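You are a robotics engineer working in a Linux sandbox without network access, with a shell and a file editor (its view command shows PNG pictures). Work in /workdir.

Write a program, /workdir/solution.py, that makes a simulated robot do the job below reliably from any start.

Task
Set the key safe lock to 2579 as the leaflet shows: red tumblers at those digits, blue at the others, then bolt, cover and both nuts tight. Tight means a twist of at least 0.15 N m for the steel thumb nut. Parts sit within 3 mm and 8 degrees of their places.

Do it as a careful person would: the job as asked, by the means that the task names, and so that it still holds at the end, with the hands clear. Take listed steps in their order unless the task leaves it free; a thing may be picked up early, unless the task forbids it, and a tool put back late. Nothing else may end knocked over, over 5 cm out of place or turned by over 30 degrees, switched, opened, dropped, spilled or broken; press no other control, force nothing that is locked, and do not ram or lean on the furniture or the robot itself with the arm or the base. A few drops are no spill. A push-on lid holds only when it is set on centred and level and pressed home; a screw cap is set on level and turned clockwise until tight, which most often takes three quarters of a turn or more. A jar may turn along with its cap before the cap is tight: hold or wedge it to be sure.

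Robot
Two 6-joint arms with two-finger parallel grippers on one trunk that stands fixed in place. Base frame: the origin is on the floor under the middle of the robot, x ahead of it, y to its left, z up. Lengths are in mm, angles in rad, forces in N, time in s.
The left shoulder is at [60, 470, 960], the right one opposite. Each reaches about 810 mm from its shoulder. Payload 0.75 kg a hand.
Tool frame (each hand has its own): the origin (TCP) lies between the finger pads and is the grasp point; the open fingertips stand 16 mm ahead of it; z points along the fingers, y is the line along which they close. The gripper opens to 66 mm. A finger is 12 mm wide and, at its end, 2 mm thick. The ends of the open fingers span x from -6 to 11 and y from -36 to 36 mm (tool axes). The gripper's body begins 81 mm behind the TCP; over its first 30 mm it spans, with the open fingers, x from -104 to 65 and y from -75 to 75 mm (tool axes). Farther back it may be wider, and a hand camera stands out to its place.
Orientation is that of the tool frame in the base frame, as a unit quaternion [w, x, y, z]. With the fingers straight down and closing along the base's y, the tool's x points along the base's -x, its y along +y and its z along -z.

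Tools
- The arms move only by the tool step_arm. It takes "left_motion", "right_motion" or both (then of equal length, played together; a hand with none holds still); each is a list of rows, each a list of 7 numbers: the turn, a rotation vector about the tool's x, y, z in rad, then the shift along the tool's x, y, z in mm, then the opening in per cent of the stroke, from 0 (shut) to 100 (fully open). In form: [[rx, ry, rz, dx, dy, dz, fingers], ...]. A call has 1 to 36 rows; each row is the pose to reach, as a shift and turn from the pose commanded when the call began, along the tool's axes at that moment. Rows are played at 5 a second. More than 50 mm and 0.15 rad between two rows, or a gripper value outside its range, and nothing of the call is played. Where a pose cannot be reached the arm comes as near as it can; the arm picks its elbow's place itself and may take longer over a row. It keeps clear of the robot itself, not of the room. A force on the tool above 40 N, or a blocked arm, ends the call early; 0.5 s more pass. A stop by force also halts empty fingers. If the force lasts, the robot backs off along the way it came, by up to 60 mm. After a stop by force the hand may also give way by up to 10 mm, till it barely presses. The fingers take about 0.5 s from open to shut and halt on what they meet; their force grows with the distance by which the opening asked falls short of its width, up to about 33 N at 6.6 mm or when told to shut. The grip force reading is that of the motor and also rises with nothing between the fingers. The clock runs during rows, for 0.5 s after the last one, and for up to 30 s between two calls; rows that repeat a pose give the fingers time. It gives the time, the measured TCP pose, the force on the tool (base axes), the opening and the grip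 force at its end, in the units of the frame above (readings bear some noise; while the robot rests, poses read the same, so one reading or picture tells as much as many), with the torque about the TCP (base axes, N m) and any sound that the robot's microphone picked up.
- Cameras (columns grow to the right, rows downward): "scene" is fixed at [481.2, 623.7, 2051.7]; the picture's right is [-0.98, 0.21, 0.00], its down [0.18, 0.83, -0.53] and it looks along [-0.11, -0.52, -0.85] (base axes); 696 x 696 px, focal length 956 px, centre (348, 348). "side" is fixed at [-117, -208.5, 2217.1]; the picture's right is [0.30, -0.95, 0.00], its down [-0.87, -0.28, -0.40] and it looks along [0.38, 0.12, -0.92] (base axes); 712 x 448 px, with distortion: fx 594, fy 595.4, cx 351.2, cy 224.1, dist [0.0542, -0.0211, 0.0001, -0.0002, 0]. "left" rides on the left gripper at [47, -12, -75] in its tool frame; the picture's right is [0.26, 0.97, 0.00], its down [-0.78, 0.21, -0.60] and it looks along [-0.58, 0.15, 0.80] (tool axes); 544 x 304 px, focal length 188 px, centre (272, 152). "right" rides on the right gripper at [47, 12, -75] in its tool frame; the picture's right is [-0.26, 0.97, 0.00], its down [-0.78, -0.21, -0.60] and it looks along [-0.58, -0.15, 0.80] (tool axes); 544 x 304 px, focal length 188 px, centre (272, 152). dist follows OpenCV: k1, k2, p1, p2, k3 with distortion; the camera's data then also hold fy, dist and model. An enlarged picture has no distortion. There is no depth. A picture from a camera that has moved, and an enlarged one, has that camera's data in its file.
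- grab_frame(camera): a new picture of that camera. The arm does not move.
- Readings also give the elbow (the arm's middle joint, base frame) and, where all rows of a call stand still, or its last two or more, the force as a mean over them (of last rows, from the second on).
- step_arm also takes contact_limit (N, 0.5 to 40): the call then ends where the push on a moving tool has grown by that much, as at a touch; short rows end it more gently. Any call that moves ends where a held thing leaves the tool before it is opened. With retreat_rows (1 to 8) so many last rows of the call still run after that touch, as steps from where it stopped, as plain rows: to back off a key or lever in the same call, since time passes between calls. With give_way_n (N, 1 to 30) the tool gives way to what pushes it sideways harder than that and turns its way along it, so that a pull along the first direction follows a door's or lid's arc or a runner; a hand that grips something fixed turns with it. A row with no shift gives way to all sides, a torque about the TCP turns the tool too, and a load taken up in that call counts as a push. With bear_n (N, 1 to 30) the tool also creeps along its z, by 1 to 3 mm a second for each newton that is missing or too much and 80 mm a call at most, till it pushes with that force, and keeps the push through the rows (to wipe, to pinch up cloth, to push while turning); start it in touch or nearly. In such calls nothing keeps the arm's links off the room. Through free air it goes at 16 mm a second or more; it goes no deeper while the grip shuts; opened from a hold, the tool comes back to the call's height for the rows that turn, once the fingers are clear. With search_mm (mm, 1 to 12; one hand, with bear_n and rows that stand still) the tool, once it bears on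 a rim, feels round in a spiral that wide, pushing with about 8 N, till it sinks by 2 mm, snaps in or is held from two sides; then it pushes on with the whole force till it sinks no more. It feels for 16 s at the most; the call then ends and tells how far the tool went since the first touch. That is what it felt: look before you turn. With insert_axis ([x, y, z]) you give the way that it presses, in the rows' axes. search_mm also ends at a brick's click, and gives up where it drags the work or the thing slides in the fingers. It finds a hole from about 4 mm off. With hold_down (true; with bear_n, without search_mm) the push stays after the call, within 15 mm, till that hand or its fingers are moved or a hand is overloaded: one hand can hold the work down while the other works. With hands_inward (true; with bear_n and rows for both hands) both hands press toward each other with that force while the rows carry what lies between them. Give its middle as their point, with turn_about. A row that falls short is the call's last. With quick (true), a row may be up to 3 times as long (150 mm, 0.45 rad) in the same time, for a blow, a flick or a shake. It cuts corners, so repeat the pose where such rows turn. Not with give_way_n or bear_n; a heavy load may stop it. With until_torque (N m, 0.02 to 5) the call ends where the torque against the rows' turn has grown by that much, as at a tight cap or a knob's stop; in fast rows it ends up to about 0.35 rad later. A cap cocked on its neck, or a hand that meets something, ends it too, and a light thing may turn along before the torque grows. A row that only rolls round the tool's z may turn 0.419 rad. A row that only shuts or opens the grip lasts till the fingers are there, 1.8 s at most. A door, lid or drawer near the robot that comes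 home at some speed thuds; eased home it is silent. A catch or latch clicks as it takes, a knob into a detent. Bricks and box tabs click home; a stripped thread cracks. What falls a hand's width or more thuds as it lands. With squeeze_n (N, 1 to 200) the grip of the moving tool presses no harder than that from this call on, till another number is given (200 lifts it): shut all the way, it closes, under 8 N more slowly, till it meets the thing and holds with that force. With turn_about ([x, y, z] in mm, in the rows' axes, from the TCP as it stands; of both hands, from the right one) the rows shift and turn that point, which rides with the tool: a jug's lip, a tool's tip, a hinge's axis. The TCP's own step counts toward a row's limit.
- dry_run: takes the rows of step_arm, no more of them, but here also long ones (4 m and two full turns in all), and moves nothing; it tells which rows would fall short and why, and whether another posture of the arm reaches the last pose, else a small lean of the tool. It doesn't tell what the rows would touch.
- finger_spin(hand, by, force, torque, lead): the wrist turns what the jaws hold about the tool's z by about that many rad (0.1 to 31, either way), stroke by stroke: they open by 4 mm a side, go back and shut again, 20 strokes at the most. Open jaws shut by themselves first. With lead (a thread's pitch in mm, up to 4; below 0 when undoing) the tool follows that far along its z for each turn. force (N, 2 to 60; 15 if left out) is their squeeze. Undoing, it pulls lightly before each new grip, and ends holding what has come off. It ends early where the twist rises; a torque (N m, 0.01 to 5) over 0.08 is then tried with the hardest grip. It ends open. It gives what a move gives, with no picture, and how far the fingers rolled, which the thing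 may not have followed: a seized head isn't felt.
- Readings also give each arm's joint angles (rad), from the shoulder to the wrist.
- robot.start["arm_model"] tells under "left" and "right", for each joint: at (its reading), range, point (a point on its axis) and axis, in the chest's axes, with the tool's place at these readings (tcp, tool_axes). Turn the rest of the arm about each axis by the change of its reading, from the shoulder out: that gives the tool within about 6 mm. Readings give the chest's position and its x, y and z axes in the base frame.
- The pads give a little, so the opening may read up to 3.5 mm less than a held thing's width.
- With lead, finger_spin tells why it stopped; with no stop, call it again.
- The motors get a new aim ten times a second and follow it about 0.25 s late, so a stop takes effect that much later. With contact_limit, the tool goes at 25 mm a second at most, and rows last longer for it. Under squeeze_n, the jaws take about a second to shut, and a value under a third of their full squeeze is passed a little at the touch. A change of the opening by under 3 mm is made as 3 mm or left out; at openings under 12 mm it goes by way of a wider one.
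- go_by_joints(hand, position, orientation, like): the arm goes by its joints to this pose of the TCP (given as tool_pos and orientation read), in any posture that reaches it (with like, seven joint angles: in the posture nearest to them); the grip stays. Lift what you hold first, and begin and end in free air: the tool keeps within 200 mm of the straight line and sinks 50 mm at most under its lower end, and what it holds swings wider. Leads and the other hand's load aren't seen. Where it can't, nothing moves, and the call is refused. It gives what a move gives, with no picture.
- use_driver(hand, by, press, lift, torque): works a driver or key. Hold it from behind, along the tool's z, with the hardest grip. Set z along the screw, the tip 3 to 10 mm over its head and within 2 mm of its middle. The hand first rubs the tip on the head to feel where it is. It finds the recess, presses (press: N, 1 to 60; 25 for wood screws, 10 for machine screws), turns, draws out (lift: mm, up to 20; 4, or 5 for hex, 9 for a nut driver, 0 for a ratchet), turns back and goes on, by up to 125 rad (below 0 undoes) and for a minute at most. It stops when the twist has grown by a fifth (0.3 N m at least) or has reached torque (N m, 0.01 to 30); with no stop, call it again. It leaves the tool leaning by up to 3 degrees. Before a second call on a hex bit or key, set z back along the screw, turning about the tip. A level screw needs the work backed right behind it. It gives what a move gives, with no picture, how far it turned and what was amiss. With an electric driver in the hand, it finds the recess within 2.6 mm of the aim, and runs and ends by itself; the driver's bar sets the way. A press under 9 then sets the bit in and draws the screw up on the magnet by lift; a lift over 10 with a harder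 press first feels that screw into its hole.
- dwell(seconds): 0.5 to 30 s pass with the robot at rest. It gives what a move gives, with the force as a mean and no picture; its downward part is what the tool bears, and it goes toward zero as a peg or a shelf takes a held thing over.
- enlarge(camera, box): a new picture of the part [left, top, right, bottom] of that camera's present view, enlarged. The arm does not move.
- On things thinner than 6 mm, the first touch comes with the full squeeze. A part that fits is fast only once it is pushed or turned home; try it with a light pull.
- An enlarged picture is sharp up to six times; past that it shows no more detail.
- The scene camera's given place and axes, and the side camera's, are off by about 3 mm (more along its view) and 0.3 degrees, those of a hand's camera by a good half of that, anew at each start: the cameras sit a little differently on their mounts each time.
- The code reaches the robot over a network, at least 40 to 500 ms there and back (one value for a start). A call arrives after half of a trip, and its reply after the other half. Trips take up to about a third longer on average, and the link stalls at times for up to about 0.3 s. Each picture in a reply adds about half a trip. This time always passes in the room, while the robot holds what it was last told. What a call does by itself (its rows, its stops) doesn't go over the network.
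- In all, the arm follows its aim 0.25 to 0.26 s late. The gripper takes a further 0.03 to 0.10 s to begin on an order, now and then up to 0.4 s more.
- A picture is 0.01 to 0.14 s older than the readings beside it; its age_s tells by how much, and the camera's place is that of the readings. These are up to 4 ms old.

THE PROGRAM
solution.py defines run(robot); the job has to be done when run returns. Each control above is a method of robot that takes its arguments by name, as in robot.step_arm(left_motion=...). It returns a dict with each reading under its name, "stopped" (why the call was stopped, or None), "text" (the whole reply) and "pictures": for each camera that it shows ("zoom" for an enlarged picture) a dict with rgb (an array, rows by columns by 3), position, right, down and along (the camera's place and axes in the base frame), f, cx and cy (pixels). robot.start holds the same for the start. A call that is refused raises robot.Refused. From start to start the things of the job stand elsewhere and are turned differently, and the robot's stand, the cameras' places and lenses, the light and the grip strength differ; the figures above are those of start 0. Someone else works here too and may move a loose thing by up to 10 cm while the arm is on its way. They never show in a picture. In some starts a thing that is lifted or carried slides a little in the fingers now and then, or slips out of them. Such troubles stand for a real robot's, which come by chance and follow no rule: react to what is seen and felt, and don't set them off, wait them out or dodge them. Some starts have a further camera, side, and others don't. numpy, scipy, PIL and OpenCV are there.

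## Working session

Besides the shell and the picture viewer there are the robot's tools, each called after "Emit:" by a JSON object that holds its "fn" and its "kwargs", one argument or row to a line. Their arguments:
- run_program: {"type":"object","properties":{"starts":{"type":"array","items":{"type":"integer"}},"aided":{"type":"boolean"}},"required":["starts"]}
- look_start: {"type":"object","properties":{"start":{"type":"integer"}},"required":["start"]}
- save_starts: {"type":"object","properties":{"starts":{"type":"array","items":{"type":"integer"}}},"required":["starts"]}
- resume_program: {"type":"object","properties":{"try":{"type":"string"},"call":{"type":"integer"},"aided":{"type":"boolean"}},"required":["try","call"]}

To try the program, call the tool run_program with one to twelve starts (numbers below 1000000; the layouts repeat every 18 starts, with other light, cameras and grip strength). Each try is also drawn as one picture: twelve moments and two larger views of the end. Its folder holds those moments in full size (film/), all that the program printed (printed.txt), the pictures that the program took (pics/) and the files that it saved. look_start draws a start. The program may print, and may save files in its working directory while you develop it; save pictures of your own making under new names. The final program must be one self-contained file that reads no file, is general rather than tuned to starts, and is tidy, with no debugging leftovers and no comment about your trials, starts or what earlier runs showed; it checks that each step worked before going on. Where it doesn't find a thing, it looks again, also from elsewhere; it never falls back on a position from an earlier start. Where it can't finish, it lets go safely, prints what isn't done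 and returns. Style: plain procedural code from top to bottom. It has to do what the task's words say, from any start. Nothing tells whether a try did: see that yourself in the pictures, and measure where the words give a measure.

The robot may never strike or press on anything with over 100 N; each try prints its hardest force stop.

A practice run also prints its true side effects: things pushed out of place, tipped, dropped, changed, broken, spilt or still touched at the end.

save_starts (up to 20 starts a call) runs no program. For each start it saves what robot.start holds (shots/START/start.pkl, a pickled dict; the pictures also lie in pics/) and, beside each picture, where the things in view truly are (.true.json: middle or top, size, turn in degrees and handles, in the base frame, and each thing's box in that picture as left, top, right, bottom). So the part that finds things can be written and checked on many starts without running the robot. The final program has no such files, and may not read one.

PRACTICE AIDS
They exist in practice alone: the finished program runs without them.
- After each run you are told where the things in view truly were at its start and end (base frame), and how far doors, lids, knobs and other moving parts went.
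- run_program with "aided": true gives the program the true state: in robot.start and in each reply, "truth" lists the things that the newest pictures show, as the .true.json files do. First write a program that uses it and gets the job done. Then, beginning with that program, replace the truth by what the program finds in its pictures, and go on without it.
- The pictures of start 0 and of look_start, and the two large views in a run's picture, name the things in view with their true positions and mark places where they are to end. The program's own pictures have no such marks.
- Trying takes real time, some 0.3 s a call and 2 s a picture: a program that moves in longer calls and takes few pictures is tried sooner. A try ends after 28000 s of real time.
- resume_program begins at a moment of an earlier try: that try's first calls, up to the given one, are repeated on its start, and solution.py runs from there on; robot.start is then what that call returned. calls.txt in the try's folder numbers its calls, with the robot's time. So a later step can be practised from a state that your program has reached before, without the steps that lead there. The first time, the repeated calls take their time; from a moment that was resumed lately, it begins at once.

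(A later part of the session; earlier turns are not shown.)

```bash
cd /workdir; cat src/70_job.py src/50_plan.py; cat exp/harness.py
```

```text
# ---------------------------------------------------------------- the job

CODE = "2579"


def seat_for(name, kind, place, depth, push):
    """A part's place on the door. It lies depth below the way in, and push of that is gone by pushing."""
    return SimpleNamespace(name=name, kind=kind, frame=pose(place), depth=depth, push=push, part=None, tries=0)


def seats_in_order():
    return ([seat_for("red tumbler at " + digit, "red", SLOTS[digit], 14, 14) for digit in CODE]
            + [seat_for("blue tumbler at " + digit, "blue", SLOTS[digit], 14, 14) for digit in SLOTS
               if digit not in CODE]
            + [seat_for("bolt", "bolt", POCKET, 14, 14),
               seat_for("cover", "cover", np.mean(STUDS, axis=0) + COVER[2] * Z, STUD_HEIGHT, STUD_HEIGHT - 2)]
            + [seat_for(name, "nut", stud + (2 * COVER[2] + NUT[2]) * Z, STUD_HEIGHT - 2 * COVER[2], 7)
               for name, stud in zip(("left nut", "right nut"), STUDS)])


def set_up(robot):
    cell.robot, cell.cameras, cell.things = robot, robot.start["pictures"], []
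    cell.wood = {camera: (175, 130, 68) for camera in ("scene", *SIDE)}
    cell.arms = {hand: SimpleNamespace(errors=np.zeros(21), bias=np.zeros(6), finger_ends=None, grip=STROKE,
                                       held=None, parked=True, shaken=False) for hand in SIDE}
    note_readings(robot.start)
    for hand, arm in cell.arms.items():
        arm.aim = arm.joints.copy()
        arm.parking = joints_as_read(hand, pose([250, -470 * SIDE[hand], 1100], FINGERS_DOWN))


def get_bearings():
    """Find the door, calibrate the arms on it (or on the block, where it is too far) and find the parts."""
    for arm in cell.arms.values():
        arm.errors, arm.sightings, arm.ready, arm.parked = np.zeros(21), [], False, True
    if not find_door():
        return False
    for hand in SIDE:
        park(hand)
    for hand in ("right", "left"):
        learn_arm(hand, cell.door)
    if not cell.arms["right"].ready:
        return False
    if not cell.arms["left"].ready:
        survey(WORK_AREA[0], (100, 330))
        for block in things_of("block"):
            learn_arm("left", block)
    survey(*WORK_AREA)
    cell.front = np.clip(min(mapped(inverse(cell.origin), found.frame[:3, 3])[0] for found in cell.things), -95, -60)
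    trace("survey", {kind: len(things_of(kind)) for kind in COUNTS})
    return True


def choose_part(seat):
    """The loose part to take next: one that lies in the way on the door, else the easiest."""
    def trouble(part):
        return (part.failures, underside(part.kind, part.frame)[2] < BENCH + 10, part.frame[2, 2] < 0.9,
                np.linalg.norm((part.frame - cell.door.frame @ seat.frame)[:3, 3]))

    return min((part for part in things_of(seat.kind) if not part.seated), key=trouble, default=None)


def sits_home(views, seat, part, door):
    """Whether the views show the part down in its seat."""
    for view in views:
        hide_behind(view, obstacles(part), 0.3)
    expected = nearest_alike(part.kind, door @ seat.frame, part.frame)
    found = locate(views, part.kind, expected, expected, [0.4, 0.4, len(views), 0.015, 0.015, 0.015], 0.8)
    trace("home", seat.name, found.share, found.length, found.change * [1, 1, 1, 1e3, 1e3, 1e3], filled(views, part.kind, found.frame[None]))
    return (found.share > 0.5 and abs(found.change[2]) < 3.5 and np.linalg.norm(found.change[:2]) < 2
            and filled(views, part.kind, found.frame[None])[0] > 0.2 * (part.kind in RESTS))


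def check_seat(hand, seat, part):
    """Look whether the part that was let go sits home: from above it first, then from other sides."""
    part.frame, part.seated = nearest_alike(part.kind, cell.door.frame @ seat.frame, part.frame), True
    set_fingers(hand, 50)
    door = door_as_seen(hand, seat.frame[:3, 3])
    if door is not None and sits_home([close_view(hand, part.kind, part.frame, 10)], seat, part, door):
        return True
    search_for_door()
    views = list(tour(hand, mapped(part.frame, CORNERS * (BOXES[part.kind][0][1] + 12)), 170, 3))
    part.seated = sits_home(views, seat, part, cell.door.frame)
    return part.seated


def check_before_cover(seats, cover, cover_seat):
    """From where the cover will be held, measure the door and see that all parts under it are still in.
    Returns whether they are."""
    move = plan_move(cover, cover_seat)
    hand = move.grasp.hand if move and move.final else nearer_hand(cell.door.frame[:3, 3])
    views = list(tour(hand, mapped(cell.door.frame, CORNERS * [45, 95, 14]), 190, 2))
    for seat in [seat for seat in seats if seat.part]:
        if not sits_home(views, seat, seat.part, cell.door.frame) and not check_seat(hand, seat, seat.part):
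            search_for(seat.part)
            seat.part = None
            return False
    if move and move.final:
        travel(hand, raised(hand, joints_for(hand, shifted(move.end, STUD_HEIGHT * Z) @ move.grasp.tool), 12))
        door_as_seen(hand, np.mean(STUDS, axis=0), 100)
    return True


def work_on(seat, seats):
    """Make one move toward filling the seat: look for its part, bring it nearer, or put it in."""
    part = choose_part(seat)
    if not part:
        survey(*WORK_AREA, 4, 230)
        return
    if seat.kind == "cover" and not check_before_cover(seats, part, seat):
        return
    move = pick(part, seat)
    if not move:
        search_for(part)
        return
    hand = move.grasp.hand
    if not move.final:
        set_on_bench(hand, move.end)
    elif insert(hand, seat, move.end):
        fast = seat.kind != "nut" or screw_down(hand, part)
        let_go(hand)
        if fast and check_seat(hand, seat, part):
            seat.part = part
        else:
            search_for(part)
    else:
        set_on_bench(hand)
        search_for(part)
        search_for_door()


def run(robot):
    if not resume(robot):
        set_up(robot)
        cell.seats = seats_in_order()
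        cell.ok = get_bearings() or get_bearings()
    seats = cell.seats
    if cell.ok:
        while (seat := next((seat for seat in seats if not seat.part), None)) and seat.tries < 12:
            checkpoint(seat.name)
            seat.tries += 1
            work_on(seat, seats)
    for hand in SIDE:
        park(hand)
    undone = [seat.name for seat in seats if not seat.part]
    print("Not done: " + ", ".join(undone) if undone else "The lock is set to " + CODE + " and both nuts are tight.")


# ---------------------------------------------------------------- choosing grasps

SIXTEENTHS = np.array([pose(rotation=turn(Z * np.pi * index / 8)) for index in range(16)])
FLIP = pose(rotation=turn(X * np.pi))
FINGER_PLAY = 9.0               # by so much the fingers open wider than the part


def grips_for(part):
    """Rows of a closing direction, the width across it, and the height at which the fingers end."""
    if part.kind in ("cover", "nut"):
        return [(X, 14, 11)] if part.kind == "cover" else [(Y, 22, -2)]
    sizes = 2 * BOXES[part.kind][0][1]
    grips = [(Y, sizes[1], 6), (X, sizes[0], 6)]
    return grips if part.frame[2, 2] > 0.9 else grips + [(Y, sizes[1], -6), (X, sizes[0], -6), (Z, sizes[2], 0)]


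def grasps_for(part):
    """All ways to hold a part: by either hand, pitched about the closing direction, deep or shallow."""
    upright = part.frame[2, 2] > 0.9
    pitches = np.arange(-50, 51, 5) if upright else np.arange(-180, 180, 7.5)
    grasps = []
    for hand, (closing, width, height), pitch, short in product(SIDE, grips_for(part), pitches, (0, 2.5)):
        if cell.arms[hand].ready and not (short and upright):
            ahead = -X if closing is Z else -Z
            rotation = turn(closing * np.radians(pitch)) @ np.column_stack([np.cross(closing, ahead), closing, ahead])
            ends = TIP * [part.kind != "nut", 1, 1] + short * Z
            grasps.append(SimpleNamespace(hand=hand, tool=pose(height * Z - rotation @ ends, rotation), width=width,
                                          short=short))
    return grasps


def alike_poses(kind, frame):
    """The poses in which the part looks the same."""
    return frame @ (SIXTEENTHS if kind == "nut" else SIXTEENTHS[::8])


def best_posture(kind, frame, grasp, bodies, care=1.0, depth=0.0):
    """The cost of holding the part in this pose, and the best of its alike poses to do it in.
    A part that goes into a seat is lined up depth above it."""
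    best, variants = (np.inf, frame), alike_poses(kind, frame)
    for variant, tool in zip(variants, pose(depth * Z) @ variants @ grasp.tool):
        if tool[2, 2] > -0.4 or abs(tool[2, 1]) > 0.5 or np.linalg.norm(
                tool[:3, 3] - HAND * tool[:3, 2] - shoulder(grasp.hand)) > UPPER_ARM + FOREARM + 20:
            continue
        joints = (joints_for if bodies else joints_as_read)(grasp.hand, tool)
        spare = slack(joints) if bodies else max(0.02, slack(joints) + 0.1) * (slack(joints) > -0.1)
        if spare < 0.02:
            continue
        cost = 1 + 2 * care * np.arccos(min(1, -tool[2, 2])) ** 2 + 0.03 / spare + 0.2 * grasp.short
        if bodies and cost < best[0]:
            points, room = hand_points(grasp.width + FINGER_PLAY)
            gap = min(clearance(true_tool(grasp.hand, raised(grasp.hand, joints, lift)), points, room, bodies, 12)
                      for lift in np.array([0, 6, 13, 22, 35]) - depth)
            cost += 4 / gap - 4 / 12 if gap > 0.8 else np.inf
        if cost < best[0]:
            best = cost, variant
    return best


def staging_poses(part):
    """Poses on free spots of the bench in which a part can be put down to be taken anew."""
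    spots = bench_places((cell.front, 130), (-230, 300), 12)
    reach = np.linalg.norm(BOXES[part.kind][0][1][:2])
    gaps = np.min([distance_to_body(body, spots + 10 * Z) for body in obstacles(part)[1:]], axis=0) - reach
    chosen = []
    for index in np.argsort(-np.minimum(gaps, 32) + 0.08 * spots[:, 0]):
        if gaps[index] > 12 and all(np.linalg.norm(spots[index] - other) > 45 for other in chosen):
            chosen.append(spots[index])
    rests = [np.eye(3)] if part.frame[2, 2] > 0.9 else RESTS[part.kind]
    yaws = [0] if part.kind == "nut" else np.arange(0, 2 * np.pi, np.pi / 6)
    return [frame.astype(float) for rest in rests for frame in poses_at(
        np.array(chosen[:30 if part.kind == "nut" else 12]).reshape(-1, 3) + Z * (np.abs(rest[2]) @ BOXES[part.kind][0][1]),
        yaws[:6 if rest[2, 2] > 0.9 else 12], rest)]


def cheapest_route(part, seat, stops):
    """The first move on the cheapest way of a part to its seat, by way of any of the stops."""
    frames = [part.frame, cell.door.frame @ seat.frame] + stops
    grasps, bodies, count = grasps_for(part), obstacles(part), len(frames)
    care = {"nut": 60.0, "cover": 10.0}.get(part.kind, 5.0)

    def rate(index, grasp, bodies):
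        if index != 1:
            return best_posture(part.kind, frames[index], grasp, bodies)
        cost, variant = best_posture(part.kind, frames[index], grasp, bodies, care, seat.depth)
        seen_end_on = unit(mapped(grasp.tool, nominal_mount(grasp.hand)[:3, 3]))[2] > 0.97
        return cost + 0.5 * (seen_end_on and part.kind in RESTS), variant

    graph, checked = np.zeros((count + len(grasps),) * 2), {}
    ways = np.array([grasp.tool[:3, 2] for grasp in grasps])
    for index, frame in enumerate(frames):
        for node in np.flatnonzero(np.minimum(ways @ frame[2, :3], ways @ (frame[2, :3] * [-1, -1, 1])) < -0.4):
            graph[index, count + node] = rate(index, grasps[node], bodies if index < 2 else [])[0]
    links_left = csr_matrix(np.where(np.isinf(graph), 0, graph))
    while True:
        costs, before = dijkstra(links_left, directed=False, indices=1, return_predecessors=True)
        if np.isinf(costs[0]):
            return None
        route = [0]
        while route[-1] != 1:
            route.append(before[route[-1]])
        links = [tuple(sorted(link)) for link in zip(route, route[1:])]
        if all(link in checked for link in links):
            return SimpleNamespace(cost=costs[0], grasp=grasps[route[1] - count], start=checked[links[0]],
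                                   end=checked[links[1]], final=route[2] == 1)
        for index, node in links:
            links_left[index, node], checked[index, node] = rate(index, grasps[node - count], bodies)


def plan_move(part, seat):
    """How to take the part, and where to: straight to its seat, or first to a better place on the bench."""
    direct = cheapest_route(part, seat, [])
    return direct if direct and direct.cost < 5 else cheapest_route(part, seat, staging_poses(part))


# ======== practice harness
import pickle, time as _time, traceback
np.set_printoptions(precision=2, suppress=True, linewidth=170, legacy='1.25')
LOG = []
class Spy:
    def __init__(s, robot): s.robot, s.start, s.Refused, s.n, s.truth, s.t = robot, robot.start, robot.Refused, 0, {}, 0
    def __getattr__(s, name):
        def call(**k):
            if s.t > 3600: raise RuntimeError('practice time cap')
            r = getattr(s.robot, name)(**k); s.n += 1; s.t = r.get('time', s.t); s.last = r
            if r.get('pictures'): s.truth = r.get('truth') or []
            if r.get('stopped') or 'sound' in r['text']: trace('!!', name, r.get('stopped'), [l for l in r['text'].split('\n') if 'sound' in l])
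            LOG.append(dict(what='call', n=s.n, name=name, args=k, reply={a: b for a, b in r.items() if a not in ('pictures', 'truth')}, aims={h: a.aim.copy() for h, a in cell.arms.items()}))
            return r
        return call
_as_view = as_view
def as_view(camera, picture):
    v = _as_view(camera, picture); q = dict(picture); q['rgb'] = cv2.imencode('.png', picture['rgb'])[1]; a = cell.arms.get(camera)
    v.id = cell.robot.n
    LOG.append(dict(what='view', n=v.id, tag=traceback.extract_stack()[-3].name + '/' + traceback.extract_stack()[-4].name, cam=camera, pic=q, frame=v.frame, truth=cell.robot.truth, joints=a and a.joints.copy(), opening=a and a.opening, errors=a and a.errors.copy(),
                    things=[dict(vars(t)) for t in getattr(cell, 'things', [])], held=a and a.held and (a.held.kind, a.hold.copy())))
    return v
_locate = locate
def locate(views, kind, expected, about, doubt, *a, **k):
    r = _locate(views, kind, expected, about, doubt, *a, **k)
    LOG.append(dict(what='fit', n=views[0].id, kind=kind, expected=expected, about=about, doubt=doubt, frame=r.frame, share=r.share, length=r.length))
    return r
def save_state(name):
    d = {k: v for k, v in vars(cell).items() if k != 'robot'}
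    d['cameras'] = {c: dict(p, rgb=np.zeros((*p['rgb'].shape[:2], 0))) for c, p in d['cameras'].items()}
    pickle.dump(d, open(name, 'wb'))
TRACE = open('trace.txt', 'w')
def trace(*a): print('[%d %.0fs]' % (cell.robot.n, cell.robot.t), *[round(float(x), 2) if isinstance(x, (float, np.floating)) else x for x in a], file=TRACE, flush=True)
def checkpoint(name):
    save_state('state_%d.pkl' % cell.robot.n); trace('CHECKPOINT', name)
    if max(seat.tries for seat in cell.seats) > 6: raise RuntimeError('practice tries cap')
STATE = None
def resume(robot):
    if STATE is None: return False
    import base64
    for k, v in pickle.loads(base64.b64decode(STATE[1])).items(): setattr(cell, k, v)
    cell.robot = robot; robot.n = STATE[0]; robot.last = robot.start
    return True
_run = run
def run(robot):
    try: _run(Spy(robot))
    except Exception: print(traceback.format_exc())
    finally:
        pickle.dump(LOG, open('log.pkl', 'wb')); save_state('state.pkl'); print('calls', cell.robot.n, 'time', cell.robot.t)
def tell():
    if not cell.robot.truth: return
    cell.robot.grab_frame(camera="scene"); T = cell.robot.truth
    cell.robot.grab_frame(camera="right"); T = T + cell.robot.truth
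    trace("    truth", sorted({(t['name'][-4:], *t['centre'], t['yaw']) for t in T if t['name'] in ('steel thumb nut', 'key safe door') and t['centre'][2] > 925}))
```

```bash
cd /workdir; cat src/30_vision.py
```

```text
# ---------------------------------------------------------------- the things' shapes
# An edge point is a row: place, tangent, the normals of its two faces, rounding, length it stands for.

def straight_edge(start, end, first, second, spacing, rounding=0.0):
    start, end = np.array(start, float), np.array(end, float)
    length = np.linalg.norm(end - start)
    count = max(2, round(length / spacing))
    inset = rounding * (np.array(first) + second)
    return np.array([[*(start + (end - start) * share - inset), *unit(end - start), *first, *second,
                      rounding, length / count] for share in (np.arange(count) + 1) / (count + 1)])


def box_edges(half, spacing, rounding=0.0, centre=(0, 0, 0)):
    edges = []
    for axis, one, other in product(range(3), (-1, 1), (-1, 1)):
        along, first, second = np.roll(np.eye(3), -axis, axis=0) * [[1], [one], [other]]
        middle = np.array(centre) + (first + second) * half
        edges.append(straight_edge(middle - along * half, middle + along * half, first, second, spacing, rounding))
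    return np.vstack(edges)


def hole_edges(centre, half_x, half_y, spacing):
    half, centre = np.array([half_x, half_y, 0]), centre - 0.2 * Z
    return np.vstack([straight_edge(centre + (out - along) * half, centre + (out + along) * half, Z, -out, spacing)
                      for out, along in ((X, Y), (-X, Y), (Y, X), (-Y, X))])


def ring_edges(centre, radius, count, face=Z, wall=1):
    outs = [np.array([np.cos(angle), np.sin(angle), 0]) for angle in np.arange(count) * 2 * np.pi / count]
    return np.array([[*(centre + radius * out), *np.cross(Z, out), *face, *(wall * out), 0,
                      2 * np.pi * radius / count] for out in outs])


def box(centre, half):
    return pose(centre), np.array(half, float)


# The door's frame lies in the middle of its top face, with the digit 1 toward +x and +y.
SLOTS = {digit: np.array([17.0 if index < 5 else -17.0, 55.0 - 22 * (index % 5), 0])
         for index, digit in enumerate("1234567890")}
POCKET = np.array([0, -79.0, 0])
STUDS = [np.array([0, 75.0, 0]), np.array([0, -53.0, 0])]
STUD_HEIGHT = 31.0
BLOCK_HOLES = [np.array([x, y, 7.5]) for x in (-24.0, 24.0) for y in np.arange(-2, 3) * 34.0]
COVER_HOLES = [np.array([0, y, 9.0]) for y in (64.0, -64.0)]
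TUMBLER, BOLT, NUT = np.array([6, 4, 14.0]), np.array([15, 7, 14.0]), np.array([11, 11, 7.5])
COVER, RIB, TRAY = np.array([29, 77, 9.0]), np.array([7, 25, 6.0]), np.array([60, 80, 22.0])
LEAFLET_LEAN = turn(Y * np.radians(30))         # its frame lies in the middle of its lower edge
LEAFLET_FACE = np.array([[0, 210, 0], [0, -210, 0], [0, -210, 306], [0, 210, 306.0]])

EDGES = {
    "door": np.vstack([box_edges([41, 93, 9], 4, 0.3, [0, 0, -9]), hole_edges(POCKET, 15.4, 7.4, 2.5)]
                      + [hole_edges(slot, 6.4, 4.4, 2.5) for slot in SLOTS.values()]),
    "block": np.vstack([box_edges([43, 85, 7.5], 6)] + [hole_edges(hole, 6.8, 4.8, 4) for hole in BLOCK_HOLES]),
    "leaflet": np.vstack([straight_edge(LEAFLET_LEAN @ start, LEAFLET_LEAN @ end, -LEAFLET_LEAN[:, 0],
                                        -LEAFLET_LEAN[:, 0], 10)
                          for start, end in zip(LEAFLET_FACE, np.roll(LEAFLET_FACE, 1, axis=0))]),
    "tray": box_edges(TRAY, 8),
    "red": box_edges(TUMBLER, 1.2, 1.0),
    "blue": box_edges(TUMBLER, 1.2, 1.0),
    "bolt": box_edges(BOLT, 1.6, 1.0),
    "cover": np.vstack([box_edges(COVER, 3, 0.3), box_edges(RIB, 4, 0.8, [0, 0, 15])]
                       + [ring_edges(hole, 3.5, 16, wall=-1) for hole in COVER_HOLES]),
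    "nut": np.vstack([ring_edges(7.5 * Z, 10.68, 56), ring_edges(-3.3 * Z, 11.2, 40, -Z),
                      ring_edges(7.5 * Z, 4.25, 24, wall=-1)]),
}
EDGES["door"] = EDGES["door"][EDGES["door"][:, 2] > -1]
BOXES = {
    "door": [box([0, 0, -9], [41, 93, 9]), box([0, 0, -23], [44, 96, 5])]
            + [box(stud + Z * STUD_HEIGHT / 2, [3, 3, STUD_HEIGHT / 2]) for stud in STUDS],
    "block": [box([0, 0, 0], [43, 85, 7.5])],
    "leaflet": [(pose(rotation=LEAFLET_LEAN) @ pose([40, 0, 153]), np.array([40, 210, 153.0])),
                box([120, 0, 90], [65, 210, 90])],
    "neighbour": [(pose([90, -600, -28], LEAFLET_LEAN) @ pose([60, 0, 153]), np.array([60, 240, 153.0]))],
    "tray": [box([0, 0, 0], TRAY)],
    "red": [box([0, 0, 0], TUMBLER)],
    "blue": [box([0, 0, 0], TUMBLER)],
    "bolt": [box([0, 0, 0], BOLT)],
    "cover": [box([0, 0, 0], COVER), box([0, 0, 15], RIB)],
    "nut": [box([0, 0, 0], [10, 10, 7.5])],
}
INSIDE = np.array(list(product((-0.6, 0.6), (-0.5, 0.5), (-0.85, -0.3, 0.3, 0.85))))
SPOTS = {                                       # a thing's colour and where it shows
    "red": ("red", INSIDE * TUMBLER), "blue": ("blue", INSIDE * TUMBLER), "bolt": ("brass", INSIDE * BOLT),
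    "cover": ("dark", np.roll(INSIDE, -1, axis=1) * COVER), "tray": ("grey", np.roll(INSIDE, -1, axis=1) * TRAY),
    "nut": ("grey", ring_edges(7.5 * Z, 7, 8)[:, :3]), "block": ("dark", np.array(BLOCK_HOLES)),
}


def bodies_of(things):
    return [(thing.frame @ frame, half) for thing in things for frame, half in BOXES[thing.kind]]


# ---------------------------------------------------------------- pictures

def camera_frame(camera, picture):
    if camera in SIDE:
        return tool_now(camera) @ camera_mount(camera)
    axes = np.column_stack([picture["right"], picture["down"], picture["along"]])
    return pose(picture["position"], Rotation.from_matrix(axes).as_matrix())


def take(camera, points=None, margin=0):
    """A new picture, enlarged to the points and a margin of pixels round them."""
    if points is None:
        reply = cell.robot.grab_frame(camera=camera)
    else:
        whole = plain_view(camera)
        pixels = project(whole, points)[0]
        low = np.clip(pixels.min(0) - margin, 0, np.subtract(whole.size, 40))
        high = np.clip(pixels.max(0) + margin, low + 40, whole.size)
        reply = cell.robot.enlarge(camera=camera, box=[float(value) for value in (*low, *high)])
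    return as_view(camera, reply["pictures"][camera if points is None else "zoom"])


def plain_view(camera, picture=None):
    """The geometry of a picture; by default, that of the camera's whole picture from where it is now."""
    picture = picture or cell.cameras[camera]
    return SimpleNamespace(camera=camera, frame=camera_frame(camera, picture), focal=picture["f"],
                           centre=np.array([picture["cx"], picture["cy"]]), size=picture["rgb"].shape[1::-1])


def as_view(camera, picture):
    view = plain_view(camera, picture)
    view.rgb = cv2.GaussianBlur(picture["rgb"].astype(np.float32), (0, 0), 0.7)
    view.colours, view.directions = colour_maps(view.rgb, cell.wood[camera]), direction_field(view.rgb)
    view.depth = view.fingers = np.full(view.rgb.shape[:2], 1e4, np.float32)
    if camera in SIDE:
        view.joints, view.opening = cell.arms[camera].joints.copy(), cell.arms[camera].opening
        mask_fingers(view)
    return view


def project(view, points):
    """Pixel and depth of points."""
    local = (points - view.frame[:3, 3].astype(points.dtype)) @ view.frame[:3, :3].astype(points.dtype)
    depth = np.maximum(local[..., 2], 1)
    return local[..., :2] * (view.focal / depth[..., None]) + view.centre.astype(points.dtype), depth


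def sample(image, pixels, blend=cv2.INTER_LINEAR):
    """The image at an array of pixels, with zero outside it."""
    return cv2.remap(image, (pixels - 0.5).astype(np.float32), None, blend)


def mask_fingers(view):
    tool = view.frame @ inverse(camera_mount(view.camera))
    for sign, heights in product((-1, 1), ((0, 52), (52, 68), (68, 80))):
        corners = [[x, sign * (view.opening / 2 + y), TIP[2] - height]
                   for height in heights for x, y in product(*finger_section(height))]
        pixels = project(view, mapped(tool, corners))[0]
        cv2.fillConvexPoly(view.fingers, cv2.convexHull(pixels.astype(np.int32)), 0)


def hide_behind(view, bodies, margin=1.0):
    """Note for each pixel how far the camera sees before a finger or one of the bodies is in the way."""
    width, height = view.size
    pixels = np.mgrid[2:height:4, 2:width:4][::-1].transpose(1, 2, 0)
    rays = np.dstack([(pixels - view.centre) / view.focal, np.ones(pixels.shape[:2])]) @ view.frame[:3, :3].T
    depth = np.full(pixels.shape[:2], 1e4, np.float32)
    for frame, half in bodies:
        origin, way = mapped(inverse(frame), view.frame[:3, 3]), rays @ frame[:3, :3] + 1e-9
        middle, spread = -origin / way, np.abs((half + margin) / way)
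        enter, leave = (middle - spread).max(-1), (middle + spread).min(-1)
        depth = np.where((enter < leave) & (enter > 0), np.minimum(depth, enter), depth).astype(np.float32)
    reach = 1 + 2 * int(1.5 + margin * view.focal / 100 * (view.camera in SIDE))
    view.depth = np.minimum(cv2.resize(depth, view.size, interpolation=cv2.INTER_NEAREST),
                            cv2.erode(view.fingers, np.ones((reach, reach), np.uint8)))


def in_sight(view, pixels, depth):
    return sample(view.depth, pixels, cv2.INTER_NEAREST) > depth - 1


def colour_maps(rgb, wood):
    """From 0 to 1, how well each pixel fits each colour, judged against that of the bench."""
    red, green, blue = (np.log(rgb + 8) - np.log(np.float32(wood) + 8)).transpose(2, 0, 1)
    redder, yellower = red - green, green - blue
    margins = {"red": redder - 0.35 - 0.25 * yellower.clip(-0.6, 0),
               "blue": np.minimum(0.9 * redder.clip(-0.3, 0) - yellower - 0.5, 0.2 - redder),
               "brass": np.minimum(yellower + 0.9 * green - 0.3, 0.4 - redder), "dark": -0.55 - green,
               "grey": np.minimum(np.minimum(-0.2 - 2 * redder, 0.8 + yellower), green + 0.7)}
    return {colour: np.clip(0.5 + 4 * margin, 0, 1) for colour, margin in margins.items()}


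def direction_field(rgb):
    """The direction of the picture's edges, as cosine and sine of twice their normal's angle."""
    logs = np.log(rgb + 15)
    across, down = cv2.Sobel(logs, cv2.CV_32F, 1, 0) / 8, cv2.Sobel(logs, cv2.CV_32F, 0, 1) / 8
    field = np.dstack([(across ** 2 - down ** 2).sum(2), (2 * across * down).sum(2)])
    return field / ((across ** 2 + down ** 2).sum(2) + 0.03 ** 2)[..., None]


# ---------------------------------------------------------------- matching shapes to pictures

def facing(view, edges, frame):
    """The edge points on the camera's side of the shape, moved out to their rounded outline."""
    sight = unit(mapped(inverse(frame), view.frame[:3, 3]) - edges[:, :3])
    faces = np.column_stack([(edges[:, 6:9] * sight).sum(1), (edges[:, 9:12] * sight).sum(1)])
    outward, across = unit(edges[:, 6:9] + edges[:, 9:12]), unit(np.cross(edges[:, 3:6], sight))
    across *= np.sign((across * outward).sum(1, keepdims=True))
    outline = faces.min(1) < 0.1
    seen = faces.max(1) > 0.1
    points = edges[:, :3] + edges[:, 12:13] * np.where(outline[:, None], across, outward)
    return points[seen], edges[seen, 3:6], edges[seen, 13], outline[seen]


def colour_share(views, colour, points):
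    """For each row of points, the share of its sightings that have this colour."""
    total, seen = np.zeros(len(points)), np.zeros(len(points))
    for view, part in product(views, np.array_split(np.arange(len(points)), len(points) // 30000 + 1)):
        pixels, depth = project(view, points[part])
        visible = in_sight(view, pixels, depth)
        total[part] += (sample(view.colours[colour], pixels) * visible).mean(1)
        seen[part] += visible.mean(1)
    return total / (seen + 0.1)


def filled(views, kind, frames):
    """How far things in these poses would show their colour where they should."""
    if kind not in SPOTS:
        return np.ones(len(frames))
    colour, spots = SPOTS[kind]
    return colour_share(views, colour, spots @ frames[:, :3, :3].transpose(0, 2, 1) + frames[:, None, :3, 3])


def agreement(views, kind, frames, blur, count=60):
    """For each of the poses, how well the thing's edges and colour agree with the views."""
    frames = np.asarray(frames, np.float32)
    edges = EDGES[kind][np.unique(np.linspace(0, len(EDGES[kind]) - 1, count).astype(int))].astype(np.float32)
    total, seen = np.zeros(len(frames)), np.zeros(len(frames))
    for view in views:
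        pixels, depth = project(view, frames[:, :3, 3])
        inside = np.flatnonzero(np.all((pixels > -150) & (pixels < np.add(view.size, 150)), axis=1))
        if not len(inside):
            continue
        width = max(0.7, blur * view.focal / np.median(depth[inside]))
        field = cv2.GaussianBlur(view.directions, (0, 0), width) * np.float32(max(1, width / 1.3))
        for part in np.array_split(inside, len(inside) // 2000 + 1):
            turns, places = frames[part, :3, :3].transpose(0, 2, 1), frames[part, None, :3, 3]
            sight = (view.frame[:3, 3].astype(np.float32) - places) @ frames[part, :3, :3]
            front = np.maximum(sight @ edges[:, 6:9].T, sight @ edges[:, 9:12].T)[:, 0] > 0
            points = edges[:, :3] @ turns + places
            pixels, depth = project(view, points)
            along, down = np.moveaxis(project(view, points + edges[:, 3:6] @ turns)[0] - pixels, 2, 0)
            found = sample(field, pixels)
            match = found[..., 0] * (down ** 2 - along ** 2) - found[..., 1] * 2 * along * down
            visible = front & in_sight(view, pixels, depth)
            total[part] += (np.minimum(match / (along ** 2 + down ** 2 + 1e-6), 1) * visible).sum(1)
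            seen[part] += visible.sum(1)
    return total / (seen + 0.25 * len(edges)) + 0.6 * (np.sqrt(filled(views, kind, frames)) - 1)


def edge_targets(view, edges, frame, reach):
    """Where the picture's nearest clear edge lies across each edge point, within reach (mm)."""
    points, tangents, lengths, outline = facing(view, edges, frame)
    pixels, depth = project(view, mapped(frame, points))
    seen = in_sight(view, pixels[None], depth[None])[0] if len(points) else []
    if not np.any(seen):
        return None
    points, tangents, lengths, outline, pixels, depth = (v[seen] for v in (points, tangents, lengths, outline,
                                                                         pixels, depth))
    along = unit(project(view, mapped(frame, points + 0.1 * tangents))[0] - pixels)
    normals = along[:, ::-1] * [-1, 1]
    scale = view.focal / np.median(depth)
    span = max(1.5, reach * scale)
    steps = np.arange(-span - 1.5, span + 1.6, 0.5)
    lines = pixels[:, None] + normals[:, None] * steps[:, None]
    profile = sum(sample(view.rgb, lines + shift * along[:, None]) for shift in (-1.5, 0, 1.5)) / 3
    slope = np.linalg.norm(profile[:, 2:] - profile[:, :-2], axis=2)
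    before, here, after = slope[:, :-2], slope[:, 1:-1], slope[:, 2:]
    level = cv2.blur(np.linalg.norm(profile, axis=2), (9, 1))[:, 2:-2] + 30
    free = in_sight(view, lines, depth[:, None])[:, 2:-2]
    strength = here / level * ((here >= before) & (here > after) & free)
    best = np.arange(len(points)), (np.sqrt(strength) * np.exp(-(steps[2:-2] / span) ** 2)).argmax(1)
    offset = steps[2:-2][best[1]] + 0.25 * ((after - before) / (2 * here - before - after + 1e-6))[best].clip(-1, 1)
    return SimpleNamespace(view=view, points=points, normals=normals, pixels=pixels + normals * offset[:, None],
                           lengths=lengths, scale=scale, outline=outline,
                           trust=np.clip((strength[best] - 0.008) / 0.04, 0, 1))


def misfit(targets, frame):
    """Distance in mm of each edge point from its target."""
    pixels = project(targets.view, mapped(frame, targets.points))[0]
    return ((pixels - targets.pixels) * targets.normals).sum(1) / targets.scale


def varied(frame, about, changes):
    """The poses that result from shifts and turns, given in the axes of another pose, about its origin."""
    changes = np.atleast_2d(changes)
    moves = np.tile(np.eye(4), (len(changes), 1, 1))
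    moves[:, :3, :3], moves[:, :3, 3] = Rotation.from_rotvec(changes[:, 3:]).as_matrix(), changes[:, :3]
    return about @ moves @ (inverse(about) @ frame)


def fit(views, edges, expected, about, doubt, change=np.zeros(6), reaches=(2.0, 1.2, 0.8, 0.5)):
    """Vary a pose within its doubt until its edges lie on the edges in the views."""
    result = SimpleNamespace(frame=varied(expected, about, change)[0], share=0.0, length=0.0, change=change)
    nudges = np.array([0.01] * 3 + [1e-4] * 3)
    for reach in reaches:
        found = [targets for targets in (edge_targets(view, edges, result.frame, reach) for view in views) if targets]
        if not found:
            break
        trust, lengths = (np.concatenate([getattr(targets, name) for targets in found])
                          for name in ("trust", "lengths"))
        noise = np.concatenate([np.hypot(np.where(targets.outline, 0.08, 0.16), 0.4 / targets.scale)
                                for targets in found]) + 0.3 * (len(views) > 1)
        for _ in range(3):
            errors, *others = (np.concatenate([misfit(targets, frame) for targets in found])
                               for frame in varied(expected, about, change + np.diag(nudges, -1)[:, :6]))
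            slopes = (others - errors).T / nudges
            weights = trust * lengths / 6 / noise ** 2 / (1 + (errors / np.maximum(noise, reach / 4)) ** 2)
            information = slopes.T @ (slopes * weights[:, None])
            change = change - np.linalg.solve(information + np.diag(doubt ** -2),
                                              slopes.T @ (weights * errors) + change / doubt ** 2)
        matched = (lengths * (trust > 0.2) * (np.abs(errors) < 2.2 * noise)).sum()
        result = SimpleNamespace(frame=varied(expected, about, change)[0], share=matched / lengths.sum(),
                                 length=matched, change=change, information=information, found=found)
    return result


def locate(views, kind, expected, about, doubt, blur=1.5, tries=3):
    """The best fit of a thing whose pose is expected within doubt (three shifts, three turns)."""
    doubt, draw = np.array(doubt, float), np.random.default_rng(0).standard_normal
    changes = draw((4000, 6)) * doubt
    for shrink, softness in ((0.2, blur), (0.07, blur * 0.7), (0, blur * 0.5)):
        scores = (agreement(views, kind, varied(expected, about, changes), softness, 100)
                  - 0.003 * ((changes / doubt) ** 2).sum(1))
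        best = changes[np.argsort(-scores)]
        leaders = best[spaced(varied(expected, about, best[:400]), kind, 1.5 * blur, 25)]
        changes = np.vstack([leaders, np.repeat(leaders, 60, 0) + draw((60 * len(leaders), 6)) * doubt * shrink])
    fits = [fit(views, EDGES[kind], expected, about, doubt, change) for change in leaders[:tries]]
    return max(fits, key=lambda result: result.share - 0.004 * ((result.change / doubt) ** 2).sum())


def spaced(frames, kind, distance, count):
    """Indices of those poses that differ from all earlier chosen ones by the distance at some corner."""
    corners = (CORNERS * BOXES[kind][0][1]) @ frames[:, :3, :3].transpose(0, 2, 1) + frames[:, None, :3, 3]
    chosen, left = [], np.arange(len(frames))
    while len(left) and len(chosen) < count:
        chosen.append(left[0])
        left = left[np.linalg.norm(corners[left] - corners[left[0]], axis=2).max(1) > distance]
    return chosen
```

```bash
cd /workdir; cat src/35_calibrate.py src/37_find.py src/40_travel.py src/45_survey.py
```

```text
# ---------------------------------------------------------------- learning where the hands truly are

ERROR_DOUBT = np.r_[[0.04] * 6, [0.015] * 6, 10, 10, 3, [2.0] * 3, [0.004] * 3]
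FINGER_ENDS = np.array([[TIP[0], sign * STROKE / 2, TIP[2]] for sign in (-1, 1)])


def finger_edges(opening):
    def corner(sign, height, front, outer):
        xs, ys = finger_section(height)
        return [xs[front], sign * (opening / 2 + ys[outer]), TIP[2] - height]

    lines = (((0, 0, 0), (0, 1, 0)), ((0, 0, 0), (24, 0, 0)), ((0, 1, 1), (30, 1, 1)))
    return np.vstack([straight_edge(corner(sign, *start), corner(sign, *end), X, -X, 1.0)
                      for sign in (-1, 1) for start, end in lines])


def note_fingers(view):
    """Measure where the fingers stand before their camera. Returns whether they were made out."""
    view.depth = np.full_like(view.depth, 1e4)
    tool, doubt = view.frame @ inverse(camera_mount(view.camera)), np.r_[[2.0] * 3, [0.003] * 3]
    found = max((fit([view], finger_edges(view.opening), tool, view.frame, doubt, np.r_[across, down, 0, 0, 0, 0],
                     (3, 2, 1, 0.7)) for across, down in product((-2, 0, 2), repeat=2)), key=lambda f: f.length)
    if found.share > 0.7:
        cell.arms[view.camera].finger_ends = mapped(inverse(view.frame) @ found.frame, FINGER_ENDS)
    return found.share > 0.7


def note_sighting(view, target, frame):
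    """Keep where a thing of known pose appears from this posture, and how surely, to calibrate the arm by."""
    found = fit([view], EDGES[target.kind], frame, frame, np.r_[[5.0] * 3, [0.05] * 3], reaches=(1.2, 0.8, 0.6))
    if found.length > 150:
        spread = np.linalg.inv(found.information + np.diag([0.04] * 3 + [400] * 3)) + np.diag([0.1] * 3 + [4e-6] * 3)
        cell.arms[view.camera].sightings.append((view.joints, target.frame, inverse(view.frame) @ found.frame,
                                                 np.linalg.cholesky(np.linalg.inv(spread)).T))


def calibrate(hand):
    """Fit the arm's errors so that all its sightings, and that of its fingers, agree."""
    arm = cell.arms[hand]

    def disagreement(scaled):
        errors = scaled * ERROR_DOUBT
        mount = camera_mount(hand, errors)
        parts = [weights @ change_between(seen, inverse(true_tool(hand, joints, errors) @ mount) @ frame)
                 for joints, frame, seen, weights in arm.sightings]
        if arm.finger_ends is not None:
            parts.append(((mapped(inverse(mount), FINGER_ENDS) - arm.finger_ends) / [0.2, 0.2, 0.4]).ravel())
        return np.concatenate([scaled, *parts])

    arm.errors = ERROR_DOUBT * least_squares(disagreement, arm.errors / ERROR_DOUBT, loss="soft_l1", f_scale=2.0,
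                                             max_nfev=8).x


# ---------------------------------------------------------------- finding things

ON_WIDE_FACE, ON_NARROW_FACE = turn(X * np.pi / 2), turn(Y * np.pi / 2)
RESTS = {"red": (np.eye(3), ON_WIDE_FACE, ON_NARROW_FACE), "blue": (np.eye(3), ON_WIDE_FACE, ON_NARROW_FACE),
         "bolt": (np.eye(3), ON_WIDE_FACE, ON_NARROW_FACE)}


def yaw_of(frame):
    return np.arctan2(frame[1, 0], frame[0, 0])


def grid(xs, ys, height):
    return np.stack(np.meshgrid(xs, ys, [height]), -1).reshape(-1, 3).astype(float)


def poses_at(places, yaws, rest=np.eye(3)):
    frames = np.float32([pose(rotation=turn(Z * yaw) @ rest) for yaw in yaws])[None].repeat(len(places), 0)
    frames[:, :, :3, 3] = np.asarray(places)[:, None]
    return frames.reshape(-1, 4, 4)


def best_matches(views, kind, frames, blur, count, height_doubt=0.7):
    """Refine the most promising of the poses; the results come best first."""
    if not len(frames):
        return []
    order = np.argsort(-agreement(views, kind, frames, blur))[:20000]
    doubt, reaches = np.array([4, 4, height_doubt, 0.002, 0.002, 0.2]), blur * np.array([1.5, 1.0, 0.7, 0.5])
    matches = [fit(views, EDGES[kind], frame, pose(frame[:3, 3]), doubt, reaches=reaches)
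               for frame in frames[order[spaced(frames[order], kind, 4 * blur, count)]]]
    scores = agreement(views, kind, [match.frame for match in matches], blur / 2, 300)
    for match, score in zip(matches, scores):
        match.score = score - 0.04 * (abs(match.frame[2, 2]) < 0.5)
    return sorted(matches, key=lambda match: -match.score)


def resting_poses(views, kind, places, step):
    """The poses in which a thing may lie or stand on these places, as far as its colour shows there."""
    half, (colour, spots), frames = BOXES[kind][0][1], SPOTS[kind], []
    yaws = np.arange(0, np.pi, min(0.26, 1.3 * step / half[:2].max())) if kind != "nut" else [0]
    for rest in RESTS.get(kind, [np.eye(3)]):
        middle = Z * (np.abs(rest[2]) @ half)
        centres, probes = places + middle, spots if kind == "nut" else np.array([0 * middle, 0.8 * middle])
        if kind != "block":
            centres = centres[colour_share(views, colour, centres[:, None] + probes) > 0.33]
        frames.append(poses_at(centres, yaws, rest))
    frames = np.concatenate(frames)
    return frames[filled(views, kind, frames) > 0.25] if len(frames) else frames


# ---------------------------------------------------------------- keeping clear

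BENCH_BODY = box([600, 0, BENCH - 53], [500, 1500, 50])
LOW_THINGS = box([600, 0, BENCH], [500, 1500, 32])      # stands for whatever may lie about unseen
FINGERS_DOWN = np.diag([-1.0, 1.0, -1.0])


def obstacles(*but):
    return [BENCH_BODY] + bodies_of(thing for thing in cell.things if not any(thing is other for other in but))


def surface_points(kind):
    shares = np.array([p for p in product((-1, -0.5, 0, 0.5, 1), repeat=3) if abs(p[0]) + abs(p[1]) + abs(p[2]) >= 2])
    return np.vstack([mapped(frame, shares * half) for frame, half in BOXES[kind]])


def riding_points(hand):
    """The points of the hand and of what it holds, with the room that they need."""
    arm = cell.arms[hand]
    points, room = hand_points(round(max(arm.opening, arm.grip)))
    if arm.held:
        load = mapped(arm.hold, surface_points(arm.held.kind))
        points, room = np.vstack([points, load]), np.r_[room, np.zeros(len(load))]
    return points, room


def travel(hand, goal):
    """Rise, cross over all things and come down to the goal. Returns whether the hand got there."""
    arm = cell.arms[hand]
    other = "left" if hand == "right" else "right"
    if not cell.arms[other].parked and goal is not arm.parking:
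        park(other)
    points, room = riding_points(hand)
    bodies = obstacles(arm.held) + [LOW_THINGS]

    def gap(joints):
        return clearance(true_tool(hand, joints), points, room, bodies)

    lifts = [next((lift for lift in range(0, 200, 8) if gap(raised(hand, joints, lift)) >= 20), 0)
             for joints in (arm.aim, goal)]
    for extra in (0, 15, 35, 60, 100, 150, 220):
        start, end = raised(hand, arm.aim, lifts[0] + extra), raised(hand, goal, lifts[1] + extra)
        if all(gap(joints) >= 16 for joints in in_steps(hand, [start, end], 12, 0.06)):
            arm.parked = arm.shaken = False
            return play(hand, in_steps(hand, [arm.aim, start, start, end, end], 40) + in_steps(hand, [end, goal], 15)
                        + [goal])
    return False


def park(hand):
    cell.arms[hand].parked = travel(hand, cell.arms[hand].parking)


# ---------------------------------------------------------------- looking from several sides

def viewpoints(hand, target, distance):
    """Postures in free air from which the hand's camera looks down on the target from this distance."""
    points, room = riding_points(hand)
    bodies = obstacles(cell.arms[hand].held) + [LOW_THINGS]
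    leans = [np.zeros(3)] + [turn(Z * way) @ X * lean for way in np.arange(8) * np.pi / 4 for lean in (0.35, 0.75)]
    found = []
    for yaw, lean, aside in product(np.arange(10) * np.pi / 5, leans, (0.22, 0.55)):
        rotation = turn(lean) @ turn(Z * yaw) @ FINGERS_DOWN
        sight = unit(np.array([-aside, -0.08 * SIDE[hand], 1]))
        tool = pose(target - rotation @ (nominal_mount(hand)[:3, 3] + distance * sight), rotation)
        joints = joints_for(hand, tool)
        if (rotation @ sight)[2] < -0.7 and slack(joints) > 0.03 and clearance(tool, points, room, bodies, 35) > 30:
            found.append(joints)
    return found


def tour(hand, places, distance, count):
    """Yield views of the places from postures that differ well and together show the most of them."""
    arm = cell.arms[hand]
    if arm.grip < STROKE and not arm.held:
        set_fingers(hand, STROKE)
    probe, options = plain_view(hand), []
    probe.opening, probe.fingers = arm.opening, np.full(probe.size[::-1], 1e4, np.float32)
    mask_fingers(probe)
    probe.depth = cv2.erode(probe.fingers, np.ones((9, 9), np.uint8))
    for joints in viewpoints(hand, places.mean(0), distance):
        probe.frame = true_tool(hand, joints) @ camera_mount(hand)
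        options.append((joints, in_sight(probe, *project(probe, places[None]))[0], probe.frame[:3, 3]))
    times_seen, used = np.zeros(len(places)), []

    def worth(option):
        joints, visible, eye = option
        novelty = min([np.linalg.norm(eye - other[2]) / distance + np.abs(joints - other[0]).sum() / 8
                       for other in used], default=1)
        return (visible * 0.5 ** times_seen).sum() * novelty / (8 + np.abs(joints - arm.aim).max())

    while options and len(used) < count:
        best = options.pop(int(np.argmax([worth(option) for option in options])))
        if best[1].any() and travel(hand, best[0]):
            used.append(best)
            times_seen += best[1]
            yield take(hand, places[best[1]], 12)


# ---------------------------------------------------------------- the survey

COUNTS = {"block": 1, "tray": 1, "cover": 1, "red": 4, "blue": 6, "bolt": 1, "nut": 2}
SEARCH_STEP = {"block": 6, "tray": 8, "cover": 5, "red": 2, "blue": 2, "bolt": 3, "nut": 2}
LEAST_SCORE = {"block": 0.33, "tray": 0.25, "cover": 0.35, "red": 0.15, "blue": 0.15, "bolt": 0.2, "nut": 0.3}
WORK_AREA = (-130, 200), (-390, 490)                    # round the door's first place, in its frame


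def thing(kind, frame):
    return SimpleNamespace(kind=kind, frame=frame, seated=False, failures=0, notch=0.0)


def things_of(*kinds):
    return [thing for thing in cell.things if thing.kind in kinds]


def door_in_scene():
    """The door and the leaflet behind it, if the scene camera shows them."""
    view = take("scene")
    places = grid(np.arange(250, 650, 3), np.arange(-450, 300, 3), DOOR_TOP)
    rough = best_matches([view], "door", poses_at(places, (-0.06, 0, 0.06)), 2.0, 8, height_doubt=0.01)[0]
    close = take("scene", mapped(rough.frame, CORNERS * [70, 130, 0]))
    shifts = mapped(rough.frame, grid(np.arange(-10, 11), np.arange(-50, 51), 0))
    door = best_matches([close], "door", poses_at(shifts, [yaw_of(rough.frame)]), 1.0, 5, height_doubt=0.01)[0]
    if door.score < 0.4 or door.share < 0.65:
        return []
    frame = pose([*door.frame[:2, 3], DOOR_TOP], turn(Z * yaw_of(door.frame)))
    places = mapped(frame, grid(np.arange(50, 200, 5), np.arange(-150, 250, 5), BENCH - DOOR_TOP))
    leaflet = best_matches([view], "leaflet", poses_at(places, np.arange(-0.12, 0.13, 0.04)), 4, 6, 0.01)[0]
    return [thing("door", frame), thing("leaflet", leaflet.frame)] if leaflet.score > 0.4 else []


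def find_door():
    """Find the door, whose place anchors everything else; move the arms aside if they hide it."""
    for x, y in ((250, 470), (170, 150), (340, 750)):
        for hand in SIDE:
            travel(hand, joints_as_read(hand, pose([x, -y * SIDE[hand], 1100], FINGERS_DOWN)))
        cell.things = door_in_scene()
        if cell.things:
            cell.door, cell.origin = cell.things[0], cell.things[0].frame
            cell.things.append(thing("neighbour", cell.door.frame))
            return True
    return False


def learn_arm(hand, target):
    """Calibrate an arm on its own fingers and on a thing of known pose, seen from several sides."""
    arm = cell.arms[hand]
    note_fingers(take(hand, mapped(tool_now(hand), FINGER_ENDS), 40))
    calibrate(hand)
    places = mapped(target.frame, grid(np.linspace(-55, 55, 7), np.linspace(-105, 105, 13), 0))
    bench, wood = bench_places((-110, 70), (-300, 400), 10), []
    for view in tour(hand, places, 200, 6):
        hide_behind(view, [])
        doubt = np.array([8, 8, 8, 0.07, 0.07, 0.07]) / (1 + min(2, len(arm.sightings)))
        found = locate([view], target.kind, target.frame, view.frame, doubt, 2.5, 6)
        if found.share > 0.7:
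            note_sighting(view, target, found.frame)
            calibrate(hand)
        hide_behind(view, bodies_of(cell.things), 10)
        pixels, depth = project(view, bench[None])
        wood += list(sample(view.rgb, pixels)[in_sight(view, pixels, depth)])
    if wood:
        cell.wood[hand] = np.median(wood, axis=0)
    arm.ready = len(arm.sightings) >= 3


def bench_places(xs, ys, step):
    """Places on the bench round the door, but for those under the leaflet."""
    places = mapped(cell.origin, grid(np.arange(*xs, step), np.arange(*ys, step), BENCH - DOOR_TOP))
    for leaflet in things_of("leaflet"):
        local = mapped(inverse(leaflet.frame), places)
        places = places[(local[:, 0] < 0) | (np.abs(local[:, 1]) > 210)]
    return places


def overlapping(kind, frame, things):
    core = mapped(frame, np.vstack([CORNERS, INSIDE]) * BOXES[kind][0][1] * 0.7)
    return any(distance_to_body(body, core).min() < 0 for body in bodies_of(things))


def on_top(places):
    """The places, raised onto the door, the block or the cover where one of them lies there."""
    places = places.copy()
    for flat in things_of("door", "block", "cover"):
        frame, half = bodies_of([flat])[0]
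        under = np.all(np.abs(mapped(inverse(frame), places)[:, :2]) < half[:2], axis=1)
        places[under, 2] = np.maximum(places[under, 2], frame[2, 3] + half[2])
    return places


def sockets(kind):
    """The poses in which a part may stand in a hole."""
    if kind not in ("red", "blue"):
        return [cell.door.frame @ pose(POCKET)] if kind == "bolt" else []
    return ([block.frame @ pose(hole + 5 * Z) for block in things_of("block") for hole in BLOCK_HOLES]
            + [cell.door.frame @ pose(slot) for slot in SLOTS.values()])


def forget(part):
    cell.things = [thing for thing in cell.things if thing is not part]


def drop_vanished(views, xs, ys):
    """Forget those loose things in this part of the bench at whose places the views show nothing like them."""
    for loose in [thing for thing in things_of(*COUNTS) if not thing.seated]:
        x, y, _ = mapped(inverse(cell.origin), loose.frame[:3, 3])
        for view in views:
            hide_behind(view, obstacles(loose))
        showing = [view for view in views if in_sight(view, *project(view, loose.frame[None, None, :3, 3]))]
        if (showing and xs[0] + 8 < x < xs[1] - 8 and ys[0] + 8 < y < ys[1] - 8
                and agreement(showing, loose.kind, [loose.frame], 2.0) < 0.05):
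            trace("vanished", loose.kind, x, y)
            forget(loose)


def add_things(views, xs, ys):
    """Add to the known things those missing ones that the views show in this part of the bench."""
    for kind, count in COUNTS.items():
        missing, step = count - len(things_of(kind)), SEARCH_STEP[kind]
        if not missing:
            continue
        for view in views:
            hide_behind(view, bodies_of(cell.things))
        places = bench_places(xs, ys, step)
        frames = resting_poses(views, kind, on_top(places) if step < 4 else places, step)
        for match in best_matches(views, kind, np.array([*frames, *sockets(kind)]), max(2, 0.7 * step),
                                  2 + 4 * missing):
            in_hole = any(np.linalg.norm((match.frame - socket)[:3, 3]) < 4 for socket in sockets(kind))
            others = things_of("red", "blue", "bolt") if in_hole else cell.things
            if (match.score > LEAST_SCORE[kind] and len(things_of(kind)) < count
                    and not overlapping(kind, match.frame, others)):
                cell.things.append(thing(kind, match.frame))
                trace("found", kind, match.score, match.frame[:3, 3] - cell.door.frame[:3, 3], match.frame[2, :3])


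def nearer_hand(place):
    return min((hand for hand in SIDE if cell.arms[hand].ready), key=lambda hand: np.linalg.norm(place - shoulder(hand)))


def survey(xs, ys, count=3, distance=260):
    """Look over a part of the bench, strip by strip, and bring the known things up to date."""
    views, borders = [], np.linspace(*ys, int(np.ceil((ys[1] - ys[0]) / 225)) + 1)
    for strip in zip(borders, borders[1:]):
        places = bench_places(xs, strip, 15) + 15 * Z
        if len(places):
            views += tour(nearer_hand(places.mean(0)), places, distance, count)
    drop_vanished(views, xs, ys)
    add_things(views, xs, ys)


def search_for(part):
    """Forget a part that is not where it should be, and look for it round there."""
    x, y, _ = mapped(inverse(cell.origin), part.frame[:3, 3])
    forget(part)
    survey((max(x - 110, WORK_AREA[0][0] - 20), x + 110), (y - 110, y + 110), 4, 220)
    for other in things_of(part.kind):
        if np.linalg.norm((other.frame - part.frame)[:2, 3]) < 8:
            other.failures = part.failures + 1


def note_door(seen):
    """The door lies loose on the bench: keep its pose, and that of all parts seated on it, up to date."""
    change = pose([*seen[:2, 3], DOOR_TOP], turn(Z * yaw_of(seen))) @ inverse(cell.door.frame)
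    for moved in cell.things:
        if moved.seated or moved is cell.door:
            moved.frame = change @ moved.frame


def search_for_door():
    """Look for the door, or for the cover on it, round its last place."""
    mark = next((cover for cover in things_of("cover") if cover.seated), cell.door)
    places = mark.frame[:3, 3] + grid(*[np.arange(-108, 109, 4)] * 2, 0)
    views = list(tour(nearer_hand(mark.frame[:3, 3]), places[::13], 260, 3))
    for view in views:
        hide_behind(view, [])
    frames = poses_at(places, yaw_of(mark.frame) + np.arange(-0.6, 0.61, 0.05))
    for match in best_matches(views, mark.kind, frames, 3, 8, 0.01)[:1]:
        trace("door search", match.score, match.share, match.frame[:3, 3] - mark.frame[:3, 3])
        if match.share > 0.5 and match.score > 0.2:
            note_door(match.frame @ inverse(mark.frame) @ cell.door.frame)
```

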